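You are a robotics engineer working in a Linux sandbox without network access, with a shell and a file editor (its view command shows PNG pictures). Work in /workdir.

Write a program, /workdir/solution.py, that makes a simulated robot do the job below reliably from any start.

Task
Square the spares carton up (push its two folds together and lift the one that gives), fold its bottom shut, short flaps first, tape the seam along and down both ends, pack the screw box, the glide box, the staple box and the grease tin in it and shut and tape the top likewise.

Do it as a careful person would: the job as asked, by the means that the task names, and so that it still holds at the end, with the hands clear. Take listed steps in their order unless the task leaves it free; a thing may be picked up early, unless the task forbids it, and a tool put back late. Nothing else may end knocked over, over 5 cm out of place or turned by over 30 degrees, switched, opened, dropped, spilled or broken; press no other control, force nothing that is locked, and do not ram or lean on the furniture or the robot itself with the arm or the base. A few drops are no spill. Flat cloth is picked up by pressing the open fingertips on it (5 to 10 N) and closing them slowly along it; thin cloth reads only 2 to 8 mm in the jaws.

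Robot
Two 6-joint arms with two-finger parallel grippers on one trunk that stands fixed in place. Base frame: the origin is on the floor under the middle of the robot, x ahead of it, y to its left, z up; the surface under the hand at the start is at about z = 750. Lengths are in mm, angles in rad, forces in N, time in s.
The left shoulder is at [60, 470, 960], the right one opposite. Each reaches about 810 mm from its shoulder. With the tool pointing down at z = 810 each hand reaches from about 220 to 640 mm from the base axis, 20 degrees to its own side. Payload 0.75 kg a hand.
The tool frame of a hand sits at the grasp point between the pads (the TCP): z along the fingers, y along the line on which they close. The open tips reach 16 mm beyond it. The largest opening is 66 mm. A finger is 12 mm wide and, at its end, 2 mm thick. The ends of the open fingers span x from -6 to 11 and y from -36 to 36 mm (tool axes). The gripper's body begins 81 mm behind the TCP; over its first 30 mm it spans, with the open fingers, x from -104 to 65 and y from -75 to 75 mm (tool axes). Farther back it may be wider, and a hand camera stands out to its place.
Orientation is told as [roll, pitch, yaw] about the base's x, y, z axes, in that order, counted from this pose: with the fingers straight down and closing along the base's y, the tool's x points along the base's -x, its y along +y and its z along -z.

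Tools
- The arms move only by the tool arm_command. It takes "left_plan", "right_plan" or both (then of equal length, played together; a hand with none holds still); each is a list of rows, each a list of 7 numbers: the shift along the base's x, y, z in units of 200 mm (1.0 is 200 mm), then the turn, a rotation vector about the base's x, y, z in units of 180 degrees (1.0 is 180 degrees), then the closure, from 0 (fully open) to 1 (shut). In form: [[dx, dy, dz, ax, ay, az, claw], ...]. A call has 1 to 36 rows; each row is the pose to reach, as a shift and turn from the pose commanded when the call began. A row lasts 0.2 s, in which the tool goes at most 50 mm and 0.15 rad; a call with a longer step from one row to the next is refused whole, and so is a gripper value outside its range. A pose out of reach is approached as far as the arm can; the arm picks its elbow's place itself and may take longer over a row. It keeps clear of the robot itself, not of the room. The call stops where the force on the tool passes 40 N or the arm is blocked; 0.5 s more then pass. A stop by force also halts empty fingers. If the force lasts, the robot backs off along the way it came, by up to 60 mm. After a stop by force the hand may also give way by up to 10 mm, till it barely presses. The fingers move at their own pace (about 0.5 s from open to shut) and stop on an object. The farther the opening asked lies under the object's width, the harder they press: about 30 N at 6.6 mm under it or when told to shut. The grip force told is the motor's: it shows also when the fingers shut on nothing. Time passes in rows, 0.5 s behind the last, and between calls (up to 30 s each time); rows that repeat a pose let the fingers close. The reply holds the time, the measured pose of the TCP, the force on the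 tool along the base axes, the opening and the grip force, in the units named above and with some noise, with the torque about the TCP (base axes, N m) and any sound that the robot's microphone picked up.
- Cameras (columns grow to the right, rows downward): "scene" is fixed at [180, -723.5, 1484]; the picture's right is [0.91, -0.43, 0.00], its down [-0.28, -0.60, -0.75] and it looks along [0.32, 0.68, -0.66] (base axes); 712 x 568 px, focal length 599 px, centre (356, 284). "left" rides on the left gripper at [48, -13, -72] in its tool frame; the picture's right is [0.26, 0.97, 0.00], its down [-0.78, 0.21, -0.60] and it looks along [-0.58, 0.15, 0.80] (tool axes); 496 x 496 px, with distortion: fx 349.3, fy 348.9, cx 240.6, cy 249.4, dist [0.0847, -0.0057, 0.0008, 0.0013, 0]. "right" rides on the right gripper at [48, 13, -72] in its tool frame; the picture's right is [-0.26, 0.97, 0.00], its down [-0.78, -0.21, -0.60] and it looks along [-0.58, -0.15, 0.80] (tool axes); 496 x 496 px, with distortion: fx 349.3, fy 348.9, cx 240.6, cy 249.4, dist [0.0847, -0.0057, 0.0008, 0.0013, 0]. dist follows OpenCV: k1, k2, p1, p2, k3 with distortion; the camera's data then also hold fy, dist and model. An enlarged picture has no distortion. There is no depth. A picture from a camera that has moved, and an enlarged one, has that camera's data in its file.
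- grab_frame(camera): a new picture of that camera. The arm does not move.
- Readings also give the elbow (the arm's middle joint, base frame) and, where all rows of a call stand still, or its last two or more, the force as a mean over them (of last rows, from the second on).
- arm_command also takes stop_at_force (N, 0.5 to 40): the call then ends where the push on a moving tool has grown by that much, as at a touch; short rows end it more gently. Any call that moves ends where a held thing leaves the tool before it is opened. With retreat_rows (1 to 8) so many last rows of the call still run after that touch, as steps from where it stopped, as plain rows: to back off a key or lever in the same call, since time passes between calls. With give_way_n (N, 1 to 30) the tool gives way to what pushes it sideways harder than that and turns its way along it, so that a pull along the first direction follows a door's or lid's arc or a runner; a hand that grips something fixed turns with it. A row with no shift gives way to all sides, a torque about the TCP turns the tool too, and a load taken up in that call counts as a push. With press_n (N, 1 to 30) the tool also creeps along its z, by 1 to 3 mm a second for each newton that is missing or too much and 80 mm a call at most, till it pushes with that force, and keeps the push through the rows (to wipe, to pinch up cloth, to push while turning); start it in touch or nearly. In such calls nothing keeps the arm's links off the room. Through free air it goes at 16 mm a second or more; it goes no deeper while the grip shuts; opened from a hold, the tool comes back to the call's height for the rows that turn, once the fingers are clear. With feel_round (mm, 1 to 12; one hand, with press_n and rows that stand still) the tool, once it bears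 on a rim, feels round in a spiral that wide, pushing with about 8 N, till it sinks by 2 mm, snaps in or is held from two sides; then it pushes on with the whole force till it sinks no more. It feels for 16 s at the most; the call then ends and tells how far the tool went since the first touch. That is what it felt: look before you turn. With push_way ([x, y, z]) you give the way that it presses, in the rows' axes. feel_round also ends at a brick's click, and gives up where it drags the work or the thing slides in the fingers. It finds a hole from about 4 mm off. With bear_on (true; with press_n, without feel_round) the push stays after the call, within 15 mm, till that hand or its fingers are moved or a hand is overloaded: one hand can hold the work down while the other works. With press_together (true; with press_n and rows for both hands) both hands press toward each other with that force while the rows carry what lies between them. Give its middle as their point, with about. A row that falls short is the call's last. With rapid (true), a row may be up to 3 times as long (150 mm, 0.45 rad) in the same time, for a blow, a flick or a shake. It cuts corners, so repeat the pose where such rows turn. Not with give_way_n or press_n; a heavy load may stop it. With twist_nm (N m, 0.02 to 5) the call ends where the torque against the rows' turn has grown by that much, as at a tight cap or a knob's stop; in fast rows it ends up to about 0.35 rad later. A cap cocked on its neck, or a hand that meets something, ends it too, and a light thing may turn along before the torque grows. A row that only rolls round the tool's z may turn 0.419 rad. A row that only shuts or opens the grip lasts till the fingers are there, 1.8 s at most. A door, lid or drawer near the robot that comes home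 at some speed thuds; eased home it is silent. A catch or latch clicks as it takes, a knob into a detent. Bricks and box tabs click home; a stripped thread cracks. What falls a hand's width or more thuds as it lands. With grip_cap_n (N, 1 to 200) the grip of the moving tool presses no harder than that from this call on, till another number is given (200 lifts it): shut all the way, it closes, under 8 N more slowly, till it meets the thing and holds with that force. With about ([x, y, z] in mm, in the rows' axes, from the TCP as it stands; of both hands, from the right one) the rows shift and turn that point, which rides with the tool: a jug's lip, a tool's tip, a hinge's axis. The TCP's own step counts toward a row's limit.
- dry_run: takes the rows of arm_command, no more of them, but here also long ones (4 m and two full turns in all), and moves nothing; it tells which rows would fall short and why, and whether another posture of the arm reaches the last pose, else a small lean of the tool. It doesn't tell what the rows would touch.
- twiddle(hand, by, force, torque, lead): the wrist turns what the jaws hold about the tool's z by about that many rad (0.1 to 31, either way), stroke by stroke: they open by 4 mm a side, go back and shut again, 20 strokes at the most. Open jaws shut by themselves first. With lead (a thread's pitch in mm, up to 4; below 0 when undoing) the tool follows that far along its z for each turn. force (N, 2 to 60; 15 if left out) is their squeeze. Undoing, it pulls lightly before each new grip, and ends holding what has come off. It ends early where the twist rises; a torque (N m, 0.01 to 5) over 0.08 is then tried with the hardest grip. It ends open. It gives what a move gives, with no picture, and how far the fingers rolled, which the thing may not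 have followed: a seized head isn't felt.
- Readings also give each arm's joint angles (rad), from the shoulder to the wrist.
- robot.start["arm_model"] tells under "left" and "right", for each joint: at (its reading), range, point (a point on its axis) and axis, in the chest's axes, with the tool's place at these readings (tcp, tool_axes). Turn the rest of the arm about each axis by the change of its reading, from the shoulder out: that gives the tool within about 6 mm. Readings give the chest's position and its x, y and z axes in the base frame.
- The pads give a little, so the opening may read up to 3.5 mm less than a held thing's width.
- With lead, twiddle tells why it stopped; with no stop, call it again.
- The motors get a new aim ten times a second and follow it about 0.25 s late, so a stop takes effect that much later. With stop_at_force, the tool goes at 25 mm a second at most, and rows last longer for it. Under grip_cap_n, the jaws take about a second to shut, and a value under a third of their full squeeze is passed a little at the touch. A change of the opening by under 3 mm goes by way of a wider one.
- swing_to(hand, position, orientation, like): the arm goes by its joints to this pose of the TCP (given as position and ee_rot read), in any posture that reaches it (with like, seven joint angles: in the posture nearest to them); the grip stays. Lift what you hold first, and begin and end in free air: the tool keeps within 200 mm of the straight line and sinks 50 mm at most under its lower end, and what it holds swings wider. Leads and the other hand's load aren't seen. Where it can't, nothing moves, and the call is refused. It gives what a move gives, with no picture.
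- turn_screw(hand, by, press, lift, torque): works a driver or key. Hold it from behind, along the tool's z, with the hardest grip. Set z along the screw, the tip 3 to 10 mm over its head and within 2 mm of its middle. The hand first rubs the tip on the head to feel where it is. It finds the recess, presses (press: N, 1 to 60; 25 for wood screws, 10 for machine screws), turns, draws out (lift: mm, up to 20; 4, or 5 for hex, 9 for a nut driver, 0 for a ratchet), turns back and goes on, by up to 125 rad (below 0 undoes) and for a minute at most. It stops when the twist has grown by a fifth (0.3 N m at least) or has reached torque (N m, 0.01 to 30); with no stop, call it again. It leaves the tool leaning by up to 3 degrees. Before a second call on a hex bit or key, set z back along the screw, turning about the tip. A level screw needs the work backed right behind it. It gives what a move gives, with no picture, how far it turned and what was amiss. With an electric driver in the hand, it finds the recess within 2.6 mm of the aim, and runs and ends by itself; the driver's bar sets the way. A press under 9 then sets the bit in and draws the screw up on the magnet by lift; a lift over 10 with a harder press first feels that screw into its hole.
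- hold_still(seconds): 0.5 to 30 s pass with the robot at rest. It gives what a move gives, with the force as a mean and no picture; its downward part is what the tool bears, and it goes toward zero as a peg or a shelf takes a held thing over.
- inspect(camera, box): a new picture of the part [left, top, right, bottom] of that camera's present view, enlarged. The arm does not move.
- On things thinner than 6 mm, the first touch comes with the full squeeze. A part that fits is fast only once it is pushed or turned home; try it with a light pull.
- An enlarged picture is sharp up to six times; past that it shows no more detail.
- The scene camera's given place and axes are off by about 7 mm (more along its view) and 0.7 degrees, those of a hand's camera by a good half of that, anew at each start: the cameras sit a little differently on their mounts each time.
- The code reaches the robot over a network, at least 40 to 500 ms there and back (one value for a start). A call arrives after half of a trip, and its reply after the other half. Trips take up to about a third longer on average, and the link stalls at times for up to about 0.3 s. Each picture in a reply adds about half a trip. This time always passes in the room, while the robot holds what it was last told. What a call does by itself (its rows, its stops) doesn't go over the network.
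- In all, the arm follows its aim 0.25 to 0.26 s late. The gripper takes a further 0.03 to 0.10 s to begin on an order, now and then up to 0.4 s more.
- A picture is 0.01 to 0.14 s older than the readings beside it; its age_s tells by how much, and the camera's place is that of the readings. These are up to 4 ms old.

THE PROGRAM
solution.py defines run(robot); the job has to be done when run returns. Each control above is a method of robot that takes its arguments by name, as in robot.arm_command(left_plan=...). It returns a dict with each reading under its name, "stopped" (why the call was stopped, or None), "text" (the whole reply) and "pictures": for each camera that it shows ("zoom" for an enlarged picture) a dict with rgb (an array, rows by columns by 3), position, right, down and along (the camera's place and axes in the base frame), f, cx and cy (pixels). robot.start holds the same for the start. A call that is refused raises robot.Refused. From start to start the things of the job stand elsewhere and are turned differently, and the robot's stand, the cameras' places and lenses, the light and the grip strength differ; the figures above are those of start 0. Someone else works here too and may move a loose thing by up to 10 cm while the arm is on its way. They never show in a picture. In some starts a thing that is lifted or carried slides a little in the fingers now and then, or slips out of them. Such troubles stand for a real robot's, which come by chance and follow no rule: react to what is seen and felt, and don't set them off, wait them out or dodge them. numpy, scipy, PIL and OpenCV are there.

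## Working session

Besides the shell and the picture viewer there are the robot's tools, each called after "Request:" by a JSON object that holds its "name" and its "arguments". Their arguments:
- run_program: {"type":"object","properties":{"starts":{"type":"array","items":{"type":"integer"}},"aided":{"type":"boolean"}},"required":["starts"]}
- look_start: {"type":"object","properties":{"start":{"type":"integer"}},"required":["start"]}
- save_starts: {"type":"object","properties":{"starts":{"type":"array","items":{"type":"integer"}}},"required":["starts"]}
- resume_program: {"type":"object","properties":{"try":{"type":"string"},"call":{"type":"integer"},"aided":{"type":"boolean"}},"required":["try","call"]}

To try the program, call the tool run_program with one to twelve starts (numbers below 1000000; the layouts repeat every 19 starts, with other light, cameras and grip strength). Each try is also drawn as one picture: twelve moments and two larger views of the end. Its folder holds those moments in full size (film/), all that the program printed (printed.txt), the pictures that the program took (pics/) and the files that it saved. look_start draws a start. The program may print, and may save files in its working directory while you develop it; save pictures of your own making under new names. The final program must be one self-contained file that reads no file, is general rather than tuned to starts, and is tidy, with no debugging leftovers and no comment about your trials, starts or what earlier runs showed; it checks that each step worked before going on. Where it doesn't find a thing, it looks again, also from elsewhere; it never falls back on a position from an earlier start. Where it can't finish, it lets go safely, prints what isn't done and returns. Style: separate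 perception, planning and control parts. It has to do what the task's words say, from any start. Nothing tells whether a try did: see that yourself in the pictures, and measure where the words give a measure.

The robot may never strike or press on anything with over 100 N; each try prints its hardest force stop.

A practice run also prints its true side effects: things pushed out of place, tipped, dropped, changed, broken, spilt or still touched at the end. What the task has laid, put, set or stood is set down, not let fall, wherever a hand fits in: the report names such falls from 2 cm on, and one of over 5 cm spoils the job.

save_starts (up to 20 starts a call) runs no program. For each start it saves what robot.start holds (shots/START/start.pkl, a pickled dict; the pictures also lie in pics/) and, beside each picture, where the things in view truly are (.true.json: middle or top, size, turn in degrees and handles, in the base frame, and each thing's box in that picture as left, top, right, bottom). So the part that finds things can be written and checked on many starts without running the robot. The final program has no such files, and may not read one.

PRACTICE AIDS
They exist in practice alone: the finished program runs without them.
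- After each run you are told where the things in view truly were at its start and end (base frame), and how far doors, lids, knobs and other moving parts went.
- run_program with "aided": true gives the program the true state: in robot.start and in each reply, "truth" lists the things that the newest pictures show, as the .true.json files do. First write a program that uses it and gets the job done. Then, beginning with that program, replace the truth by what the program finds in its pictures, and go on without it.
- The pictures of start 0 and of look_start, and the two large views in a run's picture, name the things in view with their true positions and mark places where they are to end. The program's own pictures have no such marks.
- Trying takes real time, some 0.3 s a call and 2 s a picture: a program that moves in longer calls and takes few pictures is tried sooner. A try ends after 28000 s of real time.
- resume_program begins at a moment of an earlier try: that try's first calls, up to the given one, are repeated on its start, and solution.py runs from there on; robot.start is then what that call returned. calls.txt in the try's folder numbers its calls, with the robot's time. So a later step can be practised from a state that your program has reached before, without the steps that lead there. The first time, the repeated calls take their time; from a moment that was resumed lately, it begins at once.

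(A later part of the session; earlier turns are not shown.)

```bash
cd /workdir && cat src/e_arms.py src/f_plan.py
```

```text
# ======================================================================================
# Control: arms and cameras
# ======================================================================================

class Arms:
    """Moves the hands in true coordinates: undoes the zero errors and the joints' lag, and makes the rows."""

    LAG = 6.3e-5  # rad by which a rising joint trails its command, for each mm of lever on it

    def __init__(self, robot):
        self.robot, self.last = robot, robot.start
        self.calibration = Calibration(robot.start)
        self.sent, self.aim, self.rising, self.lead, self.flipped = {}, {}, {}, {}, {}
        self.claw = {s: 0.0 for s in SIDES}
        self.heard = ''
        for side in SIDES:
            self._rest(side)

    def _rest(self, side):
        self.sent[side] = read_pose(self.last, side)
        self.aim[side] = joint_angles(self.last, side)
        self.rising[side], self.lead[side], self.flipped[side] = np.zeros(2), np.zeros(6), self.aim[side][4] < 0

    def pose(self, side):
        return forward(side, joint_angles(self.last, side) + self.calibration.zero(side))

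    def command(self, side):
        return forward(side, self.aim[side] + self.calibration.zero(side))

    def opening(self, side):
        return self.last[side + '_opening']

    def force(self, side):
        return np.array(self.last.get(side + '_mean force', self.last[side + '_ft_force']))

    def look(self, camera, box=None):
        if box is None:
            data = self.robot.grab_frame(camera=camera)['pictures'][camera]
        else:
            data = self.robot.inspect(camera=camera, box=[int(b) for b in box])['pictures']['zoom']
        picture = Picture(data, camera, self.flipped.get(camera, False))
        picture.eye = self.calibration.eye(picture)
        return picture

    def swing(self, side, pose, flipped=False):
        """Goes by the joints, and so gives the command a known value."""
        joints = posture(side, pose, flipped) - self.calibration.zero(side)
        goal = forward(side, joints)
        angles = Rotation.from_matrix(goal.R @ TOOL_DOWN).as_euler('xyz')
        self.last = self.robot.swing_to(hand=side, position=goal.p.tolist(), orientation=angles.tolist(),
                                        like=np.insert(joints, 2, 0).tolist())
        self._rest(side)
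        if not self.last['stopped']:
            self.sent[side], self.aim[side] = goal, joints

    def _lead_rising_joints(self, side, pose):
        """The command that takes the hand on to this pose."""
        q = posture(side, pose, self.flipped[side]) - self.calibration.zero(side)
        self.rising[side] = np.clip(self.rising[side] - (q - self.aim[side])[1:3] / 0.004, 0, 1)
        self.aim[side] = q
        lever = (pose.p - 110 * pose.R[:, 2] - SHOULDER[side])[:2] @ vec(math.cos(q[0]), END[side] * math.sin(q[0]))
        levers = vec(lever, lever - 59.5 * math.cos(q[1]) - 300 * math.sin(q[1]))
        return forward(side, q - np.r_[0, self.LAG * levers * self.rising[side], 0, 0, 0])

    @staticmethod
    def _divide(ways, step, twist):
        """Cuts ways of equal length, each with its start, into even steps."""
        steps = {s: [] for s in ways}
        for i in range(len(next(iter(ways.values()))) - 1):
            gaps = [way[i].gap(way[i + 1]) for way in ways.values()]
            n = max(1, math.ceil(max(max(d / step, a / twist) for d, a in gaps)))
            for side, way in ways.items():
                steps[side] += [way[i].toward(way[i + 1], (k + 1) / n) for k in range(n)]
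        return steps

    def move(self, left=None, right=None, step=36.0, twist=0.125, claw=None, hold=0, **options):
        """Both hands pass their way points together. Returns False where the call was stopped."""
        ways = {s: [w] if isinstance(w, Pose) else list(w) for s, w in zip(SIDES, (left, right)) if w is not None}
        self.lead.update({s: np.zeros(6) for s in ways})
        self.claw.update(claw or {})
        for side in claw or {}:
            ways.setdefault(side, [self.command(side)])
        count = max(len(way) for way in ways.values())
        rows = self._divide({s: [self.command(s)] + way + way[-1:] * (count - len(way)) for s, way in ways.items()}, step, twist)
        rows = self._divide({s: [self.sent[s]] + [self._lead_rising_joints(s, pose) for pose in r] for s, r in rows.items()}, 49, 0.148)
        rows = {s: r + r[-1:] * hold for s, r in rows.items()}
        while next(iter(rows.values())):
            n = min(next((k for k, pose in enumerate(r[:36]) if self.sent[s].gap(pose)[1] > 2.9), 36) for s, r in rows.items())
            self.last = self.robot.arm_command(**{s + '_plan': [self._row(s, pose) for pose in r[:n]] for s, r in rows.items()}, **options)
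            self.heard += ' '.join(line for line in self.last['text'].split('\n') if line.startswith('heard'))
            if self.last['stopped'] or any('out of reach' in key for key in self.last):
                for side in SIDES if self.last['stopped'] else rows:
                    self._rest(side)
                return False
            self.sent.update({s: r[:n][-1] for s, r in rows.items()})
            rows = {s: r[n:] for s, r in rows.items()}
        return True

    def _row(self, side, pose):
        base = self.sent[side]
        return [*((pose.p - base.p) / 200).tolist(), *(rotvec(pose.R @ base.R.T) / math.pi).tolist(), float(self.claw[side])]

    def go(self, side, way, **options):
        return self.move(**{side: way}, **options)

    def grip(self, side, closure, **options):
        return self.move(claw={side: closure}, **options)

    def reach(self, left=None, right=None, **options):
        """Goes through free air with an even run of the wrists."""
        goals = {s: goal for s, goal in zip(SIDES, (left, right)) if goal}
        return self.move(**{s: by_joints(s, self.command(s), goal, self.flipped[s]) for s, goal in goals.items()}, **options)

    def track(self, left=None, right=None, gain=0.9, most=45.0, again=0, tol=2.0, free=None, **options):
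        """Passes the way points under load: each one is led by what the readings have lagged so far."""
        ways = {s: [w] if isinstance(w, Pose) else list(w) for s, w in zip(SIDES, (left, right)) if w is not None}
        count = len(next(iter(ways.values())))
        lead = {s: self.lead[s] for s in ways}
        for i in range(count + again):
            aims = {s: w[min(i, count - 1)] for s, w in ways.items()}
            if not self.move(**{s: Pose(q.p + lead[s][:3], spin(lead[s][3:]) @ q.R) for s, q in aims.items()}, **options):
                return False
            worst = 0
            for s, q in aims.items():
                now = self.pose(s)
                miss = q.p - now.p
                if free is not None:
                    miss -= free * (miss @ free)
                new = lead[s] + gain * np.r_[miss, 0.7 * rotvec(q.R @ now.R.T)]
                new[:3] *= min(1, most / np.linalg.norm(new[:3]))
                new[3:] *= min(1, 0.15 / np.linalg.norm(new[3:]))
                self.lead[s], lead[s], worst = new, new, max(worst, np.linalg.norm(miss))
            if i >= count - 1 and worst < tol:
                break
        return True


SURVEY = [(0.8, -0.05, 2.1, -1.35, 0.55, -0.55), (1.0, -0.5, 2.35, -1.35, 0.55, -1.65), (0.75, 0.15, 1.2, -0.5, 1.45, -2.05),
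          (0.65, 0.4, 0.85, -0.05, 1.9, 0.35), (0.25, -0.2, 2.1, 1.1, 1.1, 0.25), (0.2, 0.45, 1.15, 1.2, 1.65, 1.15),
          (-0.65, -0.25, 2.2, 1.15, 1.2, 2.25), (-0.45, 0.2, 1.45, 1.1, 1.75, 0.7)]


def survey(arms):
    pictures = []
    for side in SIDES:
        arms.swing(side, forward(side, SURVEY[0]))
    for joints in SURVEY:
        arms.reach(*(forward(side, joints) for side in SIDES), hold=1)
        pictures += [arms.look(side) for side in SIDES]
    pictures.append(arms.look('scene'))
    return pictures, arms.calibration.fit(pictures)


# ======================================================================================
# Planning: hand poses for each step
# ======================================================================================

HAND_POINTS = np.array([(x, y, z) for x in (-33, 0, 38) for y in np.linspace(-75, 75, 9) for z in (-78, -103)]
                       + [(65, y, z) for y in (-25, 0, 25) for z in (-72, -95)]
                       + [(-108, y, z) for y in (-25, 25) for z in (-100, -143)]
                       + [(x, y, z) for x in (-35, 35) for y in (-35, 35) for z in (-140, -200, -240)], float)
FINGER_POINTS = np.array([(x, y, z) for x in (-6, 11) for y, z in ((-36, 16), (36, 16), (-42, -10), (42, -10))], float)
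STAND_TOP = 832.0
STAND = SimpleNamespace(pose=level(-135, 0, STAND_TOP - 50, 0), size=vec(600, 1400, 100))


def clearance(pose, things, points=HAND_POINTS):
    """How far the hand's body keeps from these things."""
    gaps = [np.abs(thing.pose.inv() @ (pose @ points)) - thing.size / 2 for thing in things]
    return min([(np.linalg.norm(np.maximum(d, 0), axis=1) + np.minimum(d.max(1), 0)).min() for d in gaps], default=99)


class Folds:
    """The two fingertips at the folds of the flat carton, whose frame lies under the middle of its front wall.

    The shut left hand leans away from its fold. The open right hand pushes with its far finger, and has the
    near one over the carton."""

    LEFT, RIGHT = -110.0, 260.0
    RIGHT_TIP = vec(3, -33, 16)

    def __init__(self, flat, things):
        self.flat, self.along, self.across = flat, flat.R[:, 0], flat.R[:, 1]
        self.floor = {'left': 0.0, 'right': 0.0}

        def cost(choice):
            self.lean, self.swing, self.line = choice
            pose = self.left(self.LEFT - 8, 2)
            return (400 * max(0, 0.1 - leeway('left', pose)) + max(0, 12 - clearance(pose, things))
                    + 0.2 * self.lean + 0.1 * self.swing - 0.03 * self.line)

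        choices = [(lean, swing, line) for lean in (20, 24, 28, 32) for swing in (0, 12, 25) for line in (0, -15, -30)]
        self.lean, self.swing, self.line = min(choices, key=cost)

    @property
    def left_tip(self):
        return vec(9 if self.swing else 3, -2, 16)

    def left(self, a, z, more_lean=0):
        R = turn(Z, self.swing) @ turn(self.across, -self.lean - more_lean) @ aim(-Z, -self.along)
        return tool_with(self.left_tip, self.flat @ (a, self.line, z + self.floor['left']), R)

    def right(self, a, z, lean=22):
        R = turn(self.across, lean) @ aim(-Z, -self.along)
        return tool_with(self.RIGHT_TIP, self.flat @ (a, self.line, z + self.floor['right']), R)

    def corner(self, angle, push, press=0.0, rise=0.0):
        """The right fingertip in the upper right corner when the end walls stand at this angle, pushing left and down."""
        share = np.clip((angle - 40) / 38, 0, 1)
        pose = self.right(LENGTH / 2 + WIDTH * cos(angle), CARD + WIDTH * sin(angle) - 1.5 * share + rise, 22 - 16 * share)
        return pushing('right', pose, -push * self.along - press * Z, self.RIGHT_TIP)

    def span(self, left, right):
        """The line from the left fingertip to the right one, in the carton's axes."""
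        return (right @ self.RIGHT_TIP - left @ self.left_tip) @ self.flat.R


class Clasp:
    """An open hand with its fingertips on its end wall of the carton, the wrist flipped.

    The hand stands out from the wall toward the slant: 0 is up, and below 0 toward the robot."""

    EDGE, LEAN = vec(-3, 0, 16), 32

    def __init__(self, side, slant, spot):
        self.side, self.outward, self.spot = side, vec(0, sin(slant), cos(slant)), vec(0, *spot)

    def hand(self, carton, gap=0):
        inward = -END[self.side] * X
        R = aim(inward * cos(self.LEAN) - self.outward * sin(self.LEAN), np.cross(self.outward, inward))
        return carton @ tool_with(self.EDGE, self.spot - (LENGTH / 2 + CARD + gap) * inward, R)

    def pressing(self, carton, force):
        return pushing(self.side, self.hand(carton), -END[self.side] * force * carton.R[:, 0], self.EDGE)

    def hardship(self, carton, things):
        """Grows where the hand comes near the table, the stand, these things or the ends of its reach."""
        return sum(300 * max(0, 0.2 - leeway(self.side, pose, True)) + max(0, 18 - clearance(pose, [STAND, *things]))
                   + max(0, TABLE + 18 - (pose @ HAND_POINTS)[:, 2].min()) for pose in (self.hand(carton), self.hand(carton, 25)))


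class Bench:
    """The free strip of the table, known from where the flat carton lay."""

    WORK_YAW = -50

    def __init__(self, flat):
        self.middle = flat.p[0]
        self.work_x = np.clip(self.middle - 30, 330, 402)
        self.rolling = level(np.clip(self.middle + 25, 360, 400), -135, TABLE + 168, -92)

    def work_places(self, z):
        """The seam points at the left shoulder: so the right arm can take the tape gun over both ends."""
        return [level(self.work_x, y, z, self.WORK_YAW) for y in (-150, -175, -200)]

    def resting_places(self, z):
        return [level(self.work_x, y, z, yaw) for yaw in (-70, -88) for y in (-140, -170, -200)]

    def is_work_place(self, box):
        return abs(box.p[0] - self.work_x) < 16 and -220 < box.p[1] < -125 and abs(box.yaw - self.WORK_YAW) < 6


class Carrying:
    """The way of the clasped carton to the best of some goals. With a place to roll at, its near side comes to the top."""

    def __init__(self, start, goals, things, rolling=None):
        self.start, self.rolling = start, rolling
        spot = (-15, 30) if abs(start.p[2] - MIDDLE['lying']) < 12 else (-25 if rolling else 0, 10)
        slants = (-45, -55, -35, -65) if rolling else (-35, -45, -25, -10, 5, 20, 35)
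        costs = {}
        for i, goal in enumerate(goals):
            picks = [min((2 * j + sum(Clasp(side, slant, spot).hardship(pose, things) for pose in (start, self.rolled(goal, 1))), slant)
                         for j, slant in enumerate(slants)) for side in SIDES]
            costs[goal, picks[0][1], picks[1][1]] = 2 * i + picks[0][0] + picks[1][0]
        goal, *slants = min(costs, key=costs.get)
        self.cost = min(costs.values())
        self.clasps = [Clasp(side, slant, spot) for side, slant in zip(SIDES, slants)]
        self.end = self.rolled(goal, 1)
        log('carry', slants, self.cost, r0(goal.p), goal.yaw)  #D

    def hands(self, carton, gap):
        return [clasp.hand(carton, gap) for clasp in self.clasps]

    def pressing(self, carton, force):
        return [clasp.pressing(carton, force) for clasp in self.clasps]

    def rolled(self, pose, share):
        return Pose(pose.p, pose.R @ turn(X, -90 * share)) if self.rolling else pose

    def over(self):
        height = self.rolling.p[2] if self.rolling else self.start.p[2] + 15
        first, last = (pose + (height - pose.p[2]) * Z for pose in (self.start, self.end))
        rolls = [self.rolled(self.rolling, share) for share in np.linspace(0, 1, 7)] if self.rolling else []
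        corners = [self.start, first, *rolls, last]
        return [a.toward(b, share) for a, b in zip(corners, corners[1:])
                for share in np.linspace(0, 1, 2 + int(a.gap(b)[1] / 0.1 + a.gap(b)[0] / 60))[1:]]

    def down(self):
        return [self.over()[-1].toward(self.end, share) for share in (0.3, 0.6, 0.85, 1)]


def finger(box, side, at, lean, roll=0, tip=0, swing=0, tilt=0):
    """A fingertip over the standing carton, the hand leaning back over its own end.

    The place is given toward the hand's own end, toward its own long flap (left: far, right: near) and up from the
    walls' middle. Unrolled, the jaws close across the seam; tip picks the finger of open jaws."""
    end = END[side]
    inward = -end * turn(Z, swing) @ box.R[:, 0]
    R = aim(inward * sin(lean) - Z * cos(lean), np.cross(Z, inward)) @ turn(Z, roll) @ turn(Y, -tilt)
    return tool_with((3, tip, 16), box @ (end * at[0], -end * at[1], at[2]), R)


def on_short_flap(box, side, a, z, lean, tip=33):
    """Jaws that close along the seam, with the inner fingertip, or the middle of both, at this place."""
    return finger(box, side, (a, -16, z), lean, 90, tip, 0, 12)


def astride_short_flap(box, side):
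    """The jaws on both sides of the upright short flap's edge."""
    return finger(box, side, (109, 0, 104), 12, 90)


def holding_short_flap(box, a, z, lean):
    """The left hand on its short flap, out of the near long flap's way."""
    return finger(box, 'left', (a, 15, z), lean, 90, 33)


def on_long_flap(box, side, angle, radius=62):
    """The shut hand where it bends its long flap to this angle."""
    return finger(box, side, (-6 + max(angle, 0) / 6, 77 - radius * sin(angle), 50 + radius * cos(angle)), 50)


def gun_grip(slant):
    """The right hand on the gun's handle, in the gun's frame; the fingers slant toward the nose."""
    return Pose((-200, 33, -4), turn(Y, -slant) @ turn(Z, 180) @ TOOL_DOWN)


class Strip:
    """The way of the gun's roller: up the right end wall, along the seam and down the left end wall.

    A way point holds the roller's place along the seam and over the top, the gun's lean toward the right end,
    and the roller's push along the seam and upward. At each corner the roller eases off and clears the edge."""

    TOP, WALL = 48 + CARD, LENGTH / 2 + CARD + 12
    PLAY = {1: vec(-3.5, -1, 9), -1: vec(12, -6.5, -9)}  # degrees by which the gun turns between the pads, either way

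    NEAR = [(WALL + 60, 0, 23, 0, 0), (WALL + 25, -30, 23, 0, 0), (WALL + 10, -43, 23, 0, 0)]
    UP = [(WALL, -45, 23, 0, 0), (WALL, -45, 23, -6.5, 0), (WALL, -20, 23, -6.5, 1), (WALL, 2, 23, -4, 1)]
    OVER = [UP[-1], (WALL, 28, 18, -1, 1), (108, 28, 2, -0.5, 0), (90, 18, -4, -0.5, 0)]
    FIRST_HALF = [OVER[-1], (78, 12, -9, -0.5, -9), (24, 12, -9, -0.5, -9)]
    SECOND_HALF = [FIRST_HALF[-1], (-88, 12, -9, -0.5, -9), (-100, 12, -9, -0.5, -6)]
    ROUND = [SECOND_HALF[-1], (-116, 20, -12, 0, 0), (-WALL - 14, 16, -50, 0, 0), (-WALL - 10, -12, -54, 0, 0), (-WALL, -18, -54, 6.5, 0)]
    DOWN = [ROUND[-1], (-WALL, -36, -54, 6.5, 0), (-WALL, -64, -54, 6.5, 0)]
    CUT = [DOWN[-1], (-WALL, -64, -42, 6, 0), (-WALL, -54, -32, 5, 0)]

    def __init__(self, box, hold):
        self.box, self.hold, self.lead = box, hold, np.zeros(3)

    def gun(self, a, z, lean):
        nose, back = vec(-sin(lean), 0, -cos(lean)), vec(cos(lean), 0, -sin(lean))
        return self.box @ Pose((a, 0, self.TOP + z), np.column_stack([nose, back, np.cross(nose, back)]))

    def bearing(self, a, z, lean, push=0.0, lift=0.0):
        """Where the hand is while the roller pushes. The gun is canted so that its handle stays against the hand."""
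        gun, force = self.gun(a, z, lean), self.box.R @ vec(push, 0, lift)
        gun = gun.turned(gun.R[:, 1], 1.5, gun.p)
        grip = gun @ self.hold.p
        torque = np.cross(gun.p - grip, force + 2.0 * Z) @ gun.R[:, 2] / 1000
        play = self.PLAY[1 if torque < 0 else -1]
        return gun.turned(gun.R @ play, -np.linalg.norm(play) * math.tanh(abs(torque) / 0.8), grip) @ self.hold

    def hand(self, a, z, lean, push=0.0, lift=0.0):
        pose = self.bearing(a, z, lean, push, lift) + self.box.R @ self.lead
        return pushing('right', pose, self.box.R @ vec(push, 0, lift), self.hold.inv().p)

    def steer(self, point, hand):
        """Leads the hand by what it has lagged at this way point, but for the way in which the roller presses."""
        roller = self.hold.inv().p
        lag = (self.bearing(*point) @ roller - hand @ roller) @ self.box.R
        self.lead = np.clip(self.lead + 0.7 * lag * (abs(point[3]) < 3, 1, abs(point[4]) < 3), -25, 25)

    def hands(self, way):
        way = np.array(way, float)
        return [self.hand(*point) for a, b in zip(way, way[1:])
                for point in np.linspace(a, b, 2 + int(np.linalg.norm((b - a) * (1, 1, 2.5, 4, 2)) / 8))[1:]]


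def viewpoint(side, mount, target, toward, distance, now):
    """A hand pose whose camera sees the target from this distance, looking about this way."""
    joints, best = posture(side, now), {}
    for tilt, azimuth in [(0, 0)] + [(t, a) for t in (12, 24) for a in range(0, 360, 60)]:
        axes = aim(toward, Y if abs(unit(toward)[1]) < 0.7 else X) @ turn(Z, azimuth) @ turn(X, tilt)
        for roll in range(0, 360, 20):
            pose = Pose(target - distance * axes[:, 2], axes @ turn(Z, roll)) @ mount.inv()
            best[pose] = (tilt + 300 * max(0, 0.25 - leeway(side, pose))
                          + 6 * np.linalg.norm((posture(side, pose) - joints) * (1, 1, 1, 1, 1, 0.5)))
    return min(best, key=best.get)


def inside_long_flap(box, side, angle, force=0.0):
    """The shut hand where it bends its long flap outward by this angle."""
    pose = finger(box, side, (-END[side] * 30, 72 + 60 * sin(angle), 48 + 60 * cos(angle)), 40)
    return pushing(side, pose, force * (box.R @ vec(0, -END[side] * cos(angle), -sin(angle))), (3, 0, 16))


def item_grip(item, slant=0):
    """The hand on the item's top, in the item's frame: the jaws close across it, the hand leans back along it."""
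    return Pose((0, 0, item.size[2] / 2 - 1), turn(Y, slant) @ turn(Z, 180) @ TOOL_DOWN)


class Packing:
    """The left hand brings an item to the stand between the arms, and the right one from there into the carton.

    The items make two stacks, which leave the right end free for its short flap to be bent in."""

    PLACES = {'glide box': (-70, 7.5, 15), 'screw box': (12, 6, 3), 'staple box': (-65, 62.5, 15), 'grease tin': (5, 41, 3)}

    def __init__(self, item):
        self.item = item
        self.along, self.floor, slant = self.PLACES[item.name]
        self.hold = item_grip(item, slant)
        self.on_stand = level(125, 0, STAND_TOP + item.size[2] / 2, -90)

    def pick(self, others):
        """The item's pose, turned to suit the left arm, and that hand's hold on it."""
        yaws = range(0, 360, 15) if self.item.name == 'grease tin' else (0, 180)
        costs = {}
        for yaw in yaws:
            for slant in (0, 12, -12, 24, -24):
                pose, hold = self.item.pose @ level(0, 0, 0, yaw), item_grip(self.item, slant)
                hands = [pose @ hold, pose @ hold + 60 * Z, self.left_on_stand() @ hold]
                costs[pose, hold] = (0.3 * abs(slant) + 3 * abs(posture('left', hands[0])[5])
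                                     + sum(200 * max(0, 0.25 - leeway('left', hand)) for hand in hands)
                                     + max(0, 15 - clearance(hands[0], others)) + 3 * max(0, 8 - clearance(hands[0], others, FINGER_POINTS)))
        return min(costs, key=costs.get)

    def left_on_stand(self):
        return self.on_stand @ level(0, 0, 0, 180)

    def in_carton(self, box):
        return level(*(box @ vec(self.along, 0, 0))[:2], TABLE + self.floor + self.item.size[2] / 2, box.yaw)
```

```bash
cd /workdir && cat src/g_job.py
```

```text
# ======================================================================================
# Control: the steps of the job
# ======================================================================================

class Job:
    def __init__(self, arms, sight):
        self.arms, self.sight = arms, sight

    def together(self, way, **options):
        """Moves both hands through these pairs of poses."""
        return self.arms.move(*zip(*way), **options)

    def feel_table(self, folds):
        """Finds the table beside each fold with the fingertip."""
        arms = self.arms
        arms.move(folds.left(folds.LEFT - 12, 22), folds.right(folds.RIGHT + 12, 22), step=25)
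        height, felt = {'left': 7.5, 'right': 6.7}, {}
        for _ in range(7):
            goals = {'left': folds.left(folds.LEFT - 12, height['left']), 'right': folds.right(folds.RIGHT + 12, height['right'])}
            arms.move(**{side: goals[side] for side in SIDES if side not in felt}, step=4, hold=1)
            for side in set(SIDES) - set(felt):
                held_up = arms.pose(side).p[2] - goals[side].p[2]
                if held_up > 2.5:
                    felt[side] = height[side] + held_up - (1.5 if side == 'left' else 0.7)
                height[side] -= 3
            if len(felt) == 2:
                folds.floor = felt
                log('floor', felt)  #D
                return
        raise Trouble('the table was not felt beside the carton')

    def lift_fold(self, folds, higher):
        """Pushes the folds together and lifts the right one. Tells whether the carton has begun to open."""
        arms, push = self.arms, 15.0
        arms.reach(folds.left(folds.LEFT - 14, 150), folds.right(folds.RIGHT + 14, 150), claw={'left': 1, 'right': 0})
        self.feel_table(folds)
        arms.move(folds.left(folds.LEFT - 12, 12), folds.right(folds.RIGHT + 12, 20), step=10)
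        arms.track(folds.left(folds.LEFT - 7, 2.8), folds.right(folds.RIGHT + 7, 9 + higher), again=4, tol=0.9, gain=0.7, step=5)
        left, right = arms.command('left') + 7 * folds.along, arms.command('right') - 7 * folds.along

        def pair(force, rise=0.0):
            shorter = WIDTH - math.sqrt(WIDTH ** 2 - rise ** 2)
            return (pushing('left', left, force * folds.along - force / 10 * Z, folds.left_tip),
                    pushing('right', right + rise * Z - shorter * folds.along, -force * folds.along, folds.RIGHT_TIP))

        arms.move(left, right, step=3)
        self.together([pair(force) for force in np.linspace(0, push, 7)], step=8, hold=2)
        dbg(self, folds, 'push')  #D
        flat = folds.span(arms.pose('left'), arms.pose('right'))
        rises = (3, 6, 9, 12, 16, 22, 30, 38, 46, 54, 62)
        self.together([pair(push, rise) for rise in rises], step=9, hold=1)
        lifted = folds.span(arms.pose('left'), arms.pose('right')) - flat
        expected = math.sqrt(max(WIDTH ** 2 - (lifted[2] + 5) ** 2, 0)) - WIDTH
        log('flat', r1(flat), 'lifted', r1(lifted), 'expected %.1f' % expected)  #D
        if flat[0] > folds.RIGHT - folds.LEFT - 12 and -8 < lifted[0] - expected < 4.5:
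            return True
        self.together([pair(push, 30), pair(push, 8), pair(push / 2), pair(0)], step=9)
        self.together([(left - 15 * folds.along + rise * Z, right + 15 * folds.along + rise * Z) for rise in (5, 150)])
        return False

    def overbend(self, folds):
        """Takes the end walls far past square, since they spring back."""
        arms = self.arms
        pushes = [(d, np.interp(d, (28, 70), (13, 4.5))) for d in range(30, 80, 4)]
        self.together([(pushing('left', folds.left(folds.LEFT, 3, max(0, d - 40) / 4), push * folds.along, folds.left_tip),
                        folds.corner(d, push)) for d, push in pushes], step=10)
        dbg(self, folds, '78')  #D
        arms.go('right', [folds.corner(78, 5, press) for press in (6, 11, 15)], step=4, hold=1)
        dbg(self, folds, 'press')  #D
        arms.go('left', [folds.left(folds.LEFT - 20, 40, 10), folds.left(folds.LEFT - 150, 230, 10)])
        arms.go('right', [folds.corner(d, np.interp(d, (90, 115), (5, 2)), np.interp(d, (100, 125), (15, 6))) for d in range(81, 136, 3)], step=10, hold=2)
        dbg(self, folds, '135')  #D
        arms.go('right', [folds.corner(d, 0, 0, 141 - d) for d in range(135, 85, -9)], step=14)

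    def carry(self, way):
        """Clasps the carton by its end walls and sets it down elsewhere, or rolled over by a quarter."""
        arms, start, force = self.arms, way.start, 12.0
        for side, pose in zip(SIDES, way.hands(start, 50)):
            arms.swing(side, pose + 110 * Z, flipped=True)
        self.together([[pose + 40 * Z for pose in way.hands(start, 30)], way.hands(start, 18)], claw={'left': 0, 'right': 0})
        arms.track(*way.hands(start, 8), again=1, step=10)
        tips(arms, start, 'near')  #D
        self.together([way.pressing(start, f) for f in np.linspace(0, force, 6)], step=8, hold=1)
        tips(arms, start, 'pressed')  #D
        self.together([way.pressing(pose, force) for pose in way.over()], step=24, twist=0.09)
        self.together([way.pressing(pose, force) for pose in way.down()], step=12, hold=1)
        end = way.end
        tips(arms, end, 'down')  #D
        self.together([way.pressing(end, f) for f in np.linspace(force, 0, 4)] + [way.hands(end, 25)], step=10)
        self.together([[pose + 110 * Z for pose in way.hands(end, 50)]])

    def drag(self, box, goal):
        """Slides the open, empty carton by its short flaps."""
        arms = self.arms
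        for side in SIDES:
            arms.swing(side, astride_short_flap(box, side) + 70 * Z)
        arms.move(claw={'left': 0, 'right': 0})
        arms.track(*([astride_short_flap(box, side) + rise * Z for rise in (30, 0)] for side in SIDES), step=20)
        look(self, box, 'astride')  #D
        arms.move(claw={'left': 1, 'right': 1}, hold=3)
        look(self, box, 'drag')  #D
        arms.move(*([astride_short_flap(box.toward(goal, share), side) for share in (0.35, 0.7, 1)] for side in SIDES), step=12, hold=1)
        look(self, goal, 'dragged')  #D
        arms.move(claw={'left': 0, 'right': 0}, hold=2)
        arms.move(*(astride_short_flap(goal, side) + 70 * Z for side in SIDES))

    def pinch_short_flaps(self, box, sides):
        """Pinches these short flaps, which hang inside, toward their walls, so that they spring back to level."""
        arms = self.arms
        arms.move(**{side: on_short_flap(box, side, 107, 0, 14, 0) for side in sides}, step=8, claw=dict.fromkeys(sides, 0.72), hold=3)
        look(self, box, 'pinch')  #D
        arms.move(**{side: on_short_flap(box, side, 72, 25, 15) for side in sides}, step=10, claw=dict.fromkeys(sides, 0))
        arms.move(**{side: [on_short_flap(box, side, 72, 75, 24), on_short_flap(box, side, 85, 150, 34)] for side in sides}, step=30)
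        look(self, box, 'up')  #D

    def fold_short_flaps(self, box, packed):
        """Folds both short flaps in. Over the stacks the left one cannot be overbent: the left hand stays on it."""
        arms = self.arms
        way = [(160, 170, 32), (135, 108, 30), (100, 106, 28), (70, 92, 24), (66, 60, 18), (66, 8, 15)]
        ways = {side: [on_short_flap(box, side, *point) for point in way] for side in SIDES}
        if packed:
            ways['left'] = [holding_short_flap(box, *point) for point in way[:-1] + [(62, 50, 18)]]
        for side in SIDES:
            arms.swing(side, ways[side][0])
        arms.move(claw={'left': 0, 'right': 0})
        arms.track(*(ways[side][1:] for side in SIDES), step=14)
        look(self, box, 'short', 33)  #D
        if packed:
            lead = arms.lead['left'][:3] * (1, 1, 0)
            arms.go('left', pushing('left', holding_short_flap(box, 62, 46, 18) + lead, -14 * Z, (3, 33, 16)), step=6)
        self.pinch_short_flaps(box, ['right'] if packed else SIDES)

    def bend_long_flaps(self, box, sides, first, last):
        arms = self.arms
        outside = {side: on_long_flap(box, side, first) - END[side] * 18 * box.R[:, 1] for side in sides}
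        arms.reach(**{side: outside[side] + 60 * Z for side in sides}, claw=dict.fromkeys(sides, 1))
        arms.track(**outside, again=1)
        for part in np.array_split(np.arange(first, last + 1, 6), 3):  #D
            arms.move(**{side: [on_long_flap(box, side, angle) for angle in part] for side in sides}, step=10, hold=1)
            look(self, box, 'long')  #D
        arms.move(**{side: finger(box, side, (25, 40, 145), 50) for side in sides}, step=20, hold=1)
        look(self, box, 'off')  #D

    def fold_long_flaps(self, box, packed):
        """Bends both long flaps in at once, so that the pushes cancel. The near one first takes over the short flap that is held."""
        arms = self.arms
        if packed:
            self.bend_long_flaps(box, ['right'], -33, 66)
            arms.go('left', [holding_short_flap(box, 66, 70, 18), holding_short_flap(box, 85, 160, 32)], step=20)
            look(self, box, 'free')  #D
        self.bend_long_flaps(box, SIDES, -33 if packed else -15, 105)

    def take_gun(self, gun):
        """Grips the handle lightly and lifts it about the nose, till the handle's end bears on the hand."""
        arms, grip = self.arms, gun @ gun_grip(8)
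        arms.swing('right', grip + 130 * Z)
        arms.go('right', grip + 45 * Z, claw={'right': 0})
        arms.track(right=[grip + 15 * Z, grip], step=12, again=1)
        arms.grip('right', 1, hold=5, grip_cap_n=12)
        note(arms, 'grip', ['right'])  #D
        held, nose = arms.command('right'), gun @ vec(0, 0, -29)
        way = [Pose(held.turned(gun.R[:, 1], angle, nose).p, held.R) for angle in (15, 30, 45)]
        arms.go('right', way + [way[-1] + 50 * Z], step=15, hold=3)
        arms.grip('right', 1, hold=3, grip_cap_n=200)
        note(arms, 'firm', ['right'])  #D

    def hold_down(self, pose, claw, force):
        """The left fingertips come down on the long flaps and bear on them."""
        arms = self.arms
        arms.reach(left=pose + 85 * Z, claw={'left': claw})
        arms.track(left=[pose + 60 * Z, pose + 25 * Z], step=14, free=Z)
        arms.go('left', [pushing('left', pose, -f * Z, (3, 0, 16)) for f in (force / 3, force)], step=12, hold=1)

    def tape(self, strip):
        arms = self.arms

        def roll(way):
            ok = arms.go('right', strip.hands(way), step=12)
            strip.steer(way[-1], arms.pose('right'))
            tlog(self, strip, way[-1])  #D

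        roll(strip.NEAR[:2])
        roll(strip.NEAR[1:])
        roll(strip.UP[:2])
        roll(strip.UP[1:])
        roll(strip.OVER)
        roll(strip.FIRST_HALF[:2])
        roll(strip.FIRST_HALF[1:])
        arms.go('left', arms.pose('left') + 40 * Z, step=15)
        self.hold_down(finger(strip.box, 'left', (60, 57, strip.TOP), 48, swing=-60), 0.4, 18)
        roll(strip.SECOND_HALF[:2])
        roll(strip.SECOND_HALF[1:])
        roll(strip.ROUND[:-1])
        roll(strip.ROUND[-2:])
        roll(strip.DOWN[:2])
        roll(strip.DOWN[1:])
        roll(strip.CUT[:2])
        roll(strip.CUT[1:])
        roll([strip.CUT[-1], (-strip.WALL - 30, -50, -30, 0, 0)])

    def put_gun(self, gun, hold):
        """Sets the nose down where it lay, and lowers the handle about it."""
        arms, grip = self.arms, gun @ gun_grip(8)
        nose = gun @ vec(0, 0, -29)
        slant = math.degrees(math.atan2(hold.R[0, 2], -hold.R[2, 2]))
        way = [Pose((gun @ hold).turned(gun.R[:, 1], angle, nose).p, grip.R) for angle in np.linspace(slant - 8, 0, 6)]
        arms.reach(right=way[0] + 180 * Z)
        arms.track(right=[way[0] + 60 * Z, way[0] + 12 * Z], step=20)
        glog(self, hold)  #D
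        arms.go('right', way[0], step=6)
        glog(self, hold)  #D
        arms.grip('right', 1, hold=2, grip_cap_n=12)
        arms.go('right', way[1:-1] + [Pose(way[-1].p, grip.R)], step=12, hold=1)
        glog(self, hold)  #D
        arms.grip('right', 0.3, hold=2, grip_cap_n=200)
        arms.go('right', arms.command('right') + 130 * Z, claw={'right': 0})

    def splay_long_flaps(self, box):
        """Bends both long flaps outward, so that the hand fits between them."""
        arms = self.arms
        for side in SIDES:
            arms.swing(side, inside_long_flap(box, side, -16) + 90 * Z)
        arms.move(claw={'left': 1, 'right': 1})
        arms.track(*([inside_long_flap(box, side, -16) + rise * Z for rise in (35, 0)] for side in SIDES))
        look(self, box, 'in')  #D
        arms.move(*([inside_long_flap(box, side, angle, np.clip(angle / 2, 0, 6)) for angle in range(-8, 41, 8)] for side in SIDES), step=10, hold=1)
        look(self, box, 'out')  #D
        arms.move(*([inside_long_flap(box, side, 20), inside_long_flap(box, side, 0) + 110 * Z] for side in SIDES), step=20)

    def take(self, side, hand):
        arms = self.arms
        arms.reach(**{side: hand + 90 * Z}, claw={side: 0})
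        arms.track(**{side: [hand + 45 * Z, hand + 24 * Z]}, again=1, tol=1.5, step=20)
        arms.track(**{side: hand}, step=12)
        note(arms, 'take', [side])  #D
        arms.grip(side, 1, hold=2)
        arms.go(side, hand + 90 * Z, step=20)
        note(arms, 'taken', [side])  #D

    def set_down(self, side, way):
        arms = self.arms
        arms.track(**{side: way[:-1]}, step=20)
        arms.go(side, arms.command(side) + (way[-1].p - way[-2].p) - 1.0 * Z, step=6, hold=1)
        note(arms, 'set', [side])  #D
        arms.grip(side, 0, hold=1)

    def fetch(self, plan, others):
        arms = self.arms
        pose, hold = plan.pick(others)
        self.take('left', pose @ hold)
        there = plan.left_on_stand() @ hold
        arms.go('left', arms.command('left') + (960 - arms.command('left').p[2]) * Z)
        arms.reach(left=there + 90 * Z)
        self.set_down('left', [there + 40 * Z, there + 10 * Z, there])
        arms.go('left', [there + 60 * Z, there + vec(100, 250, 130)])

    def stow(self, plan, box):
        arms = self.arms
        self.take('right', plan.on_stand @ plan.hold)
        there, room = plan.in_carton(box) @ plan.hold, 14 * box.R[:, 0]
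        arms.go('right', arms.command('right') + (1020 - arms.command('right').p[2]) * Z)
        arms.reach(right=there + room + (1020 - there.p[2]) * Z)
        self.set_down('right', [there + room + (985 - there.p[2]) * Z, there + room + (930 - there.p[2]) * Z, there + room + 40 * Z, there + 12 * Z, there])
        look(self, box, 'stowed')  #D
        arms.go('right', [there + 30 * Z, there + room + (1020 - there.p[2]) * Z], step=25)
```

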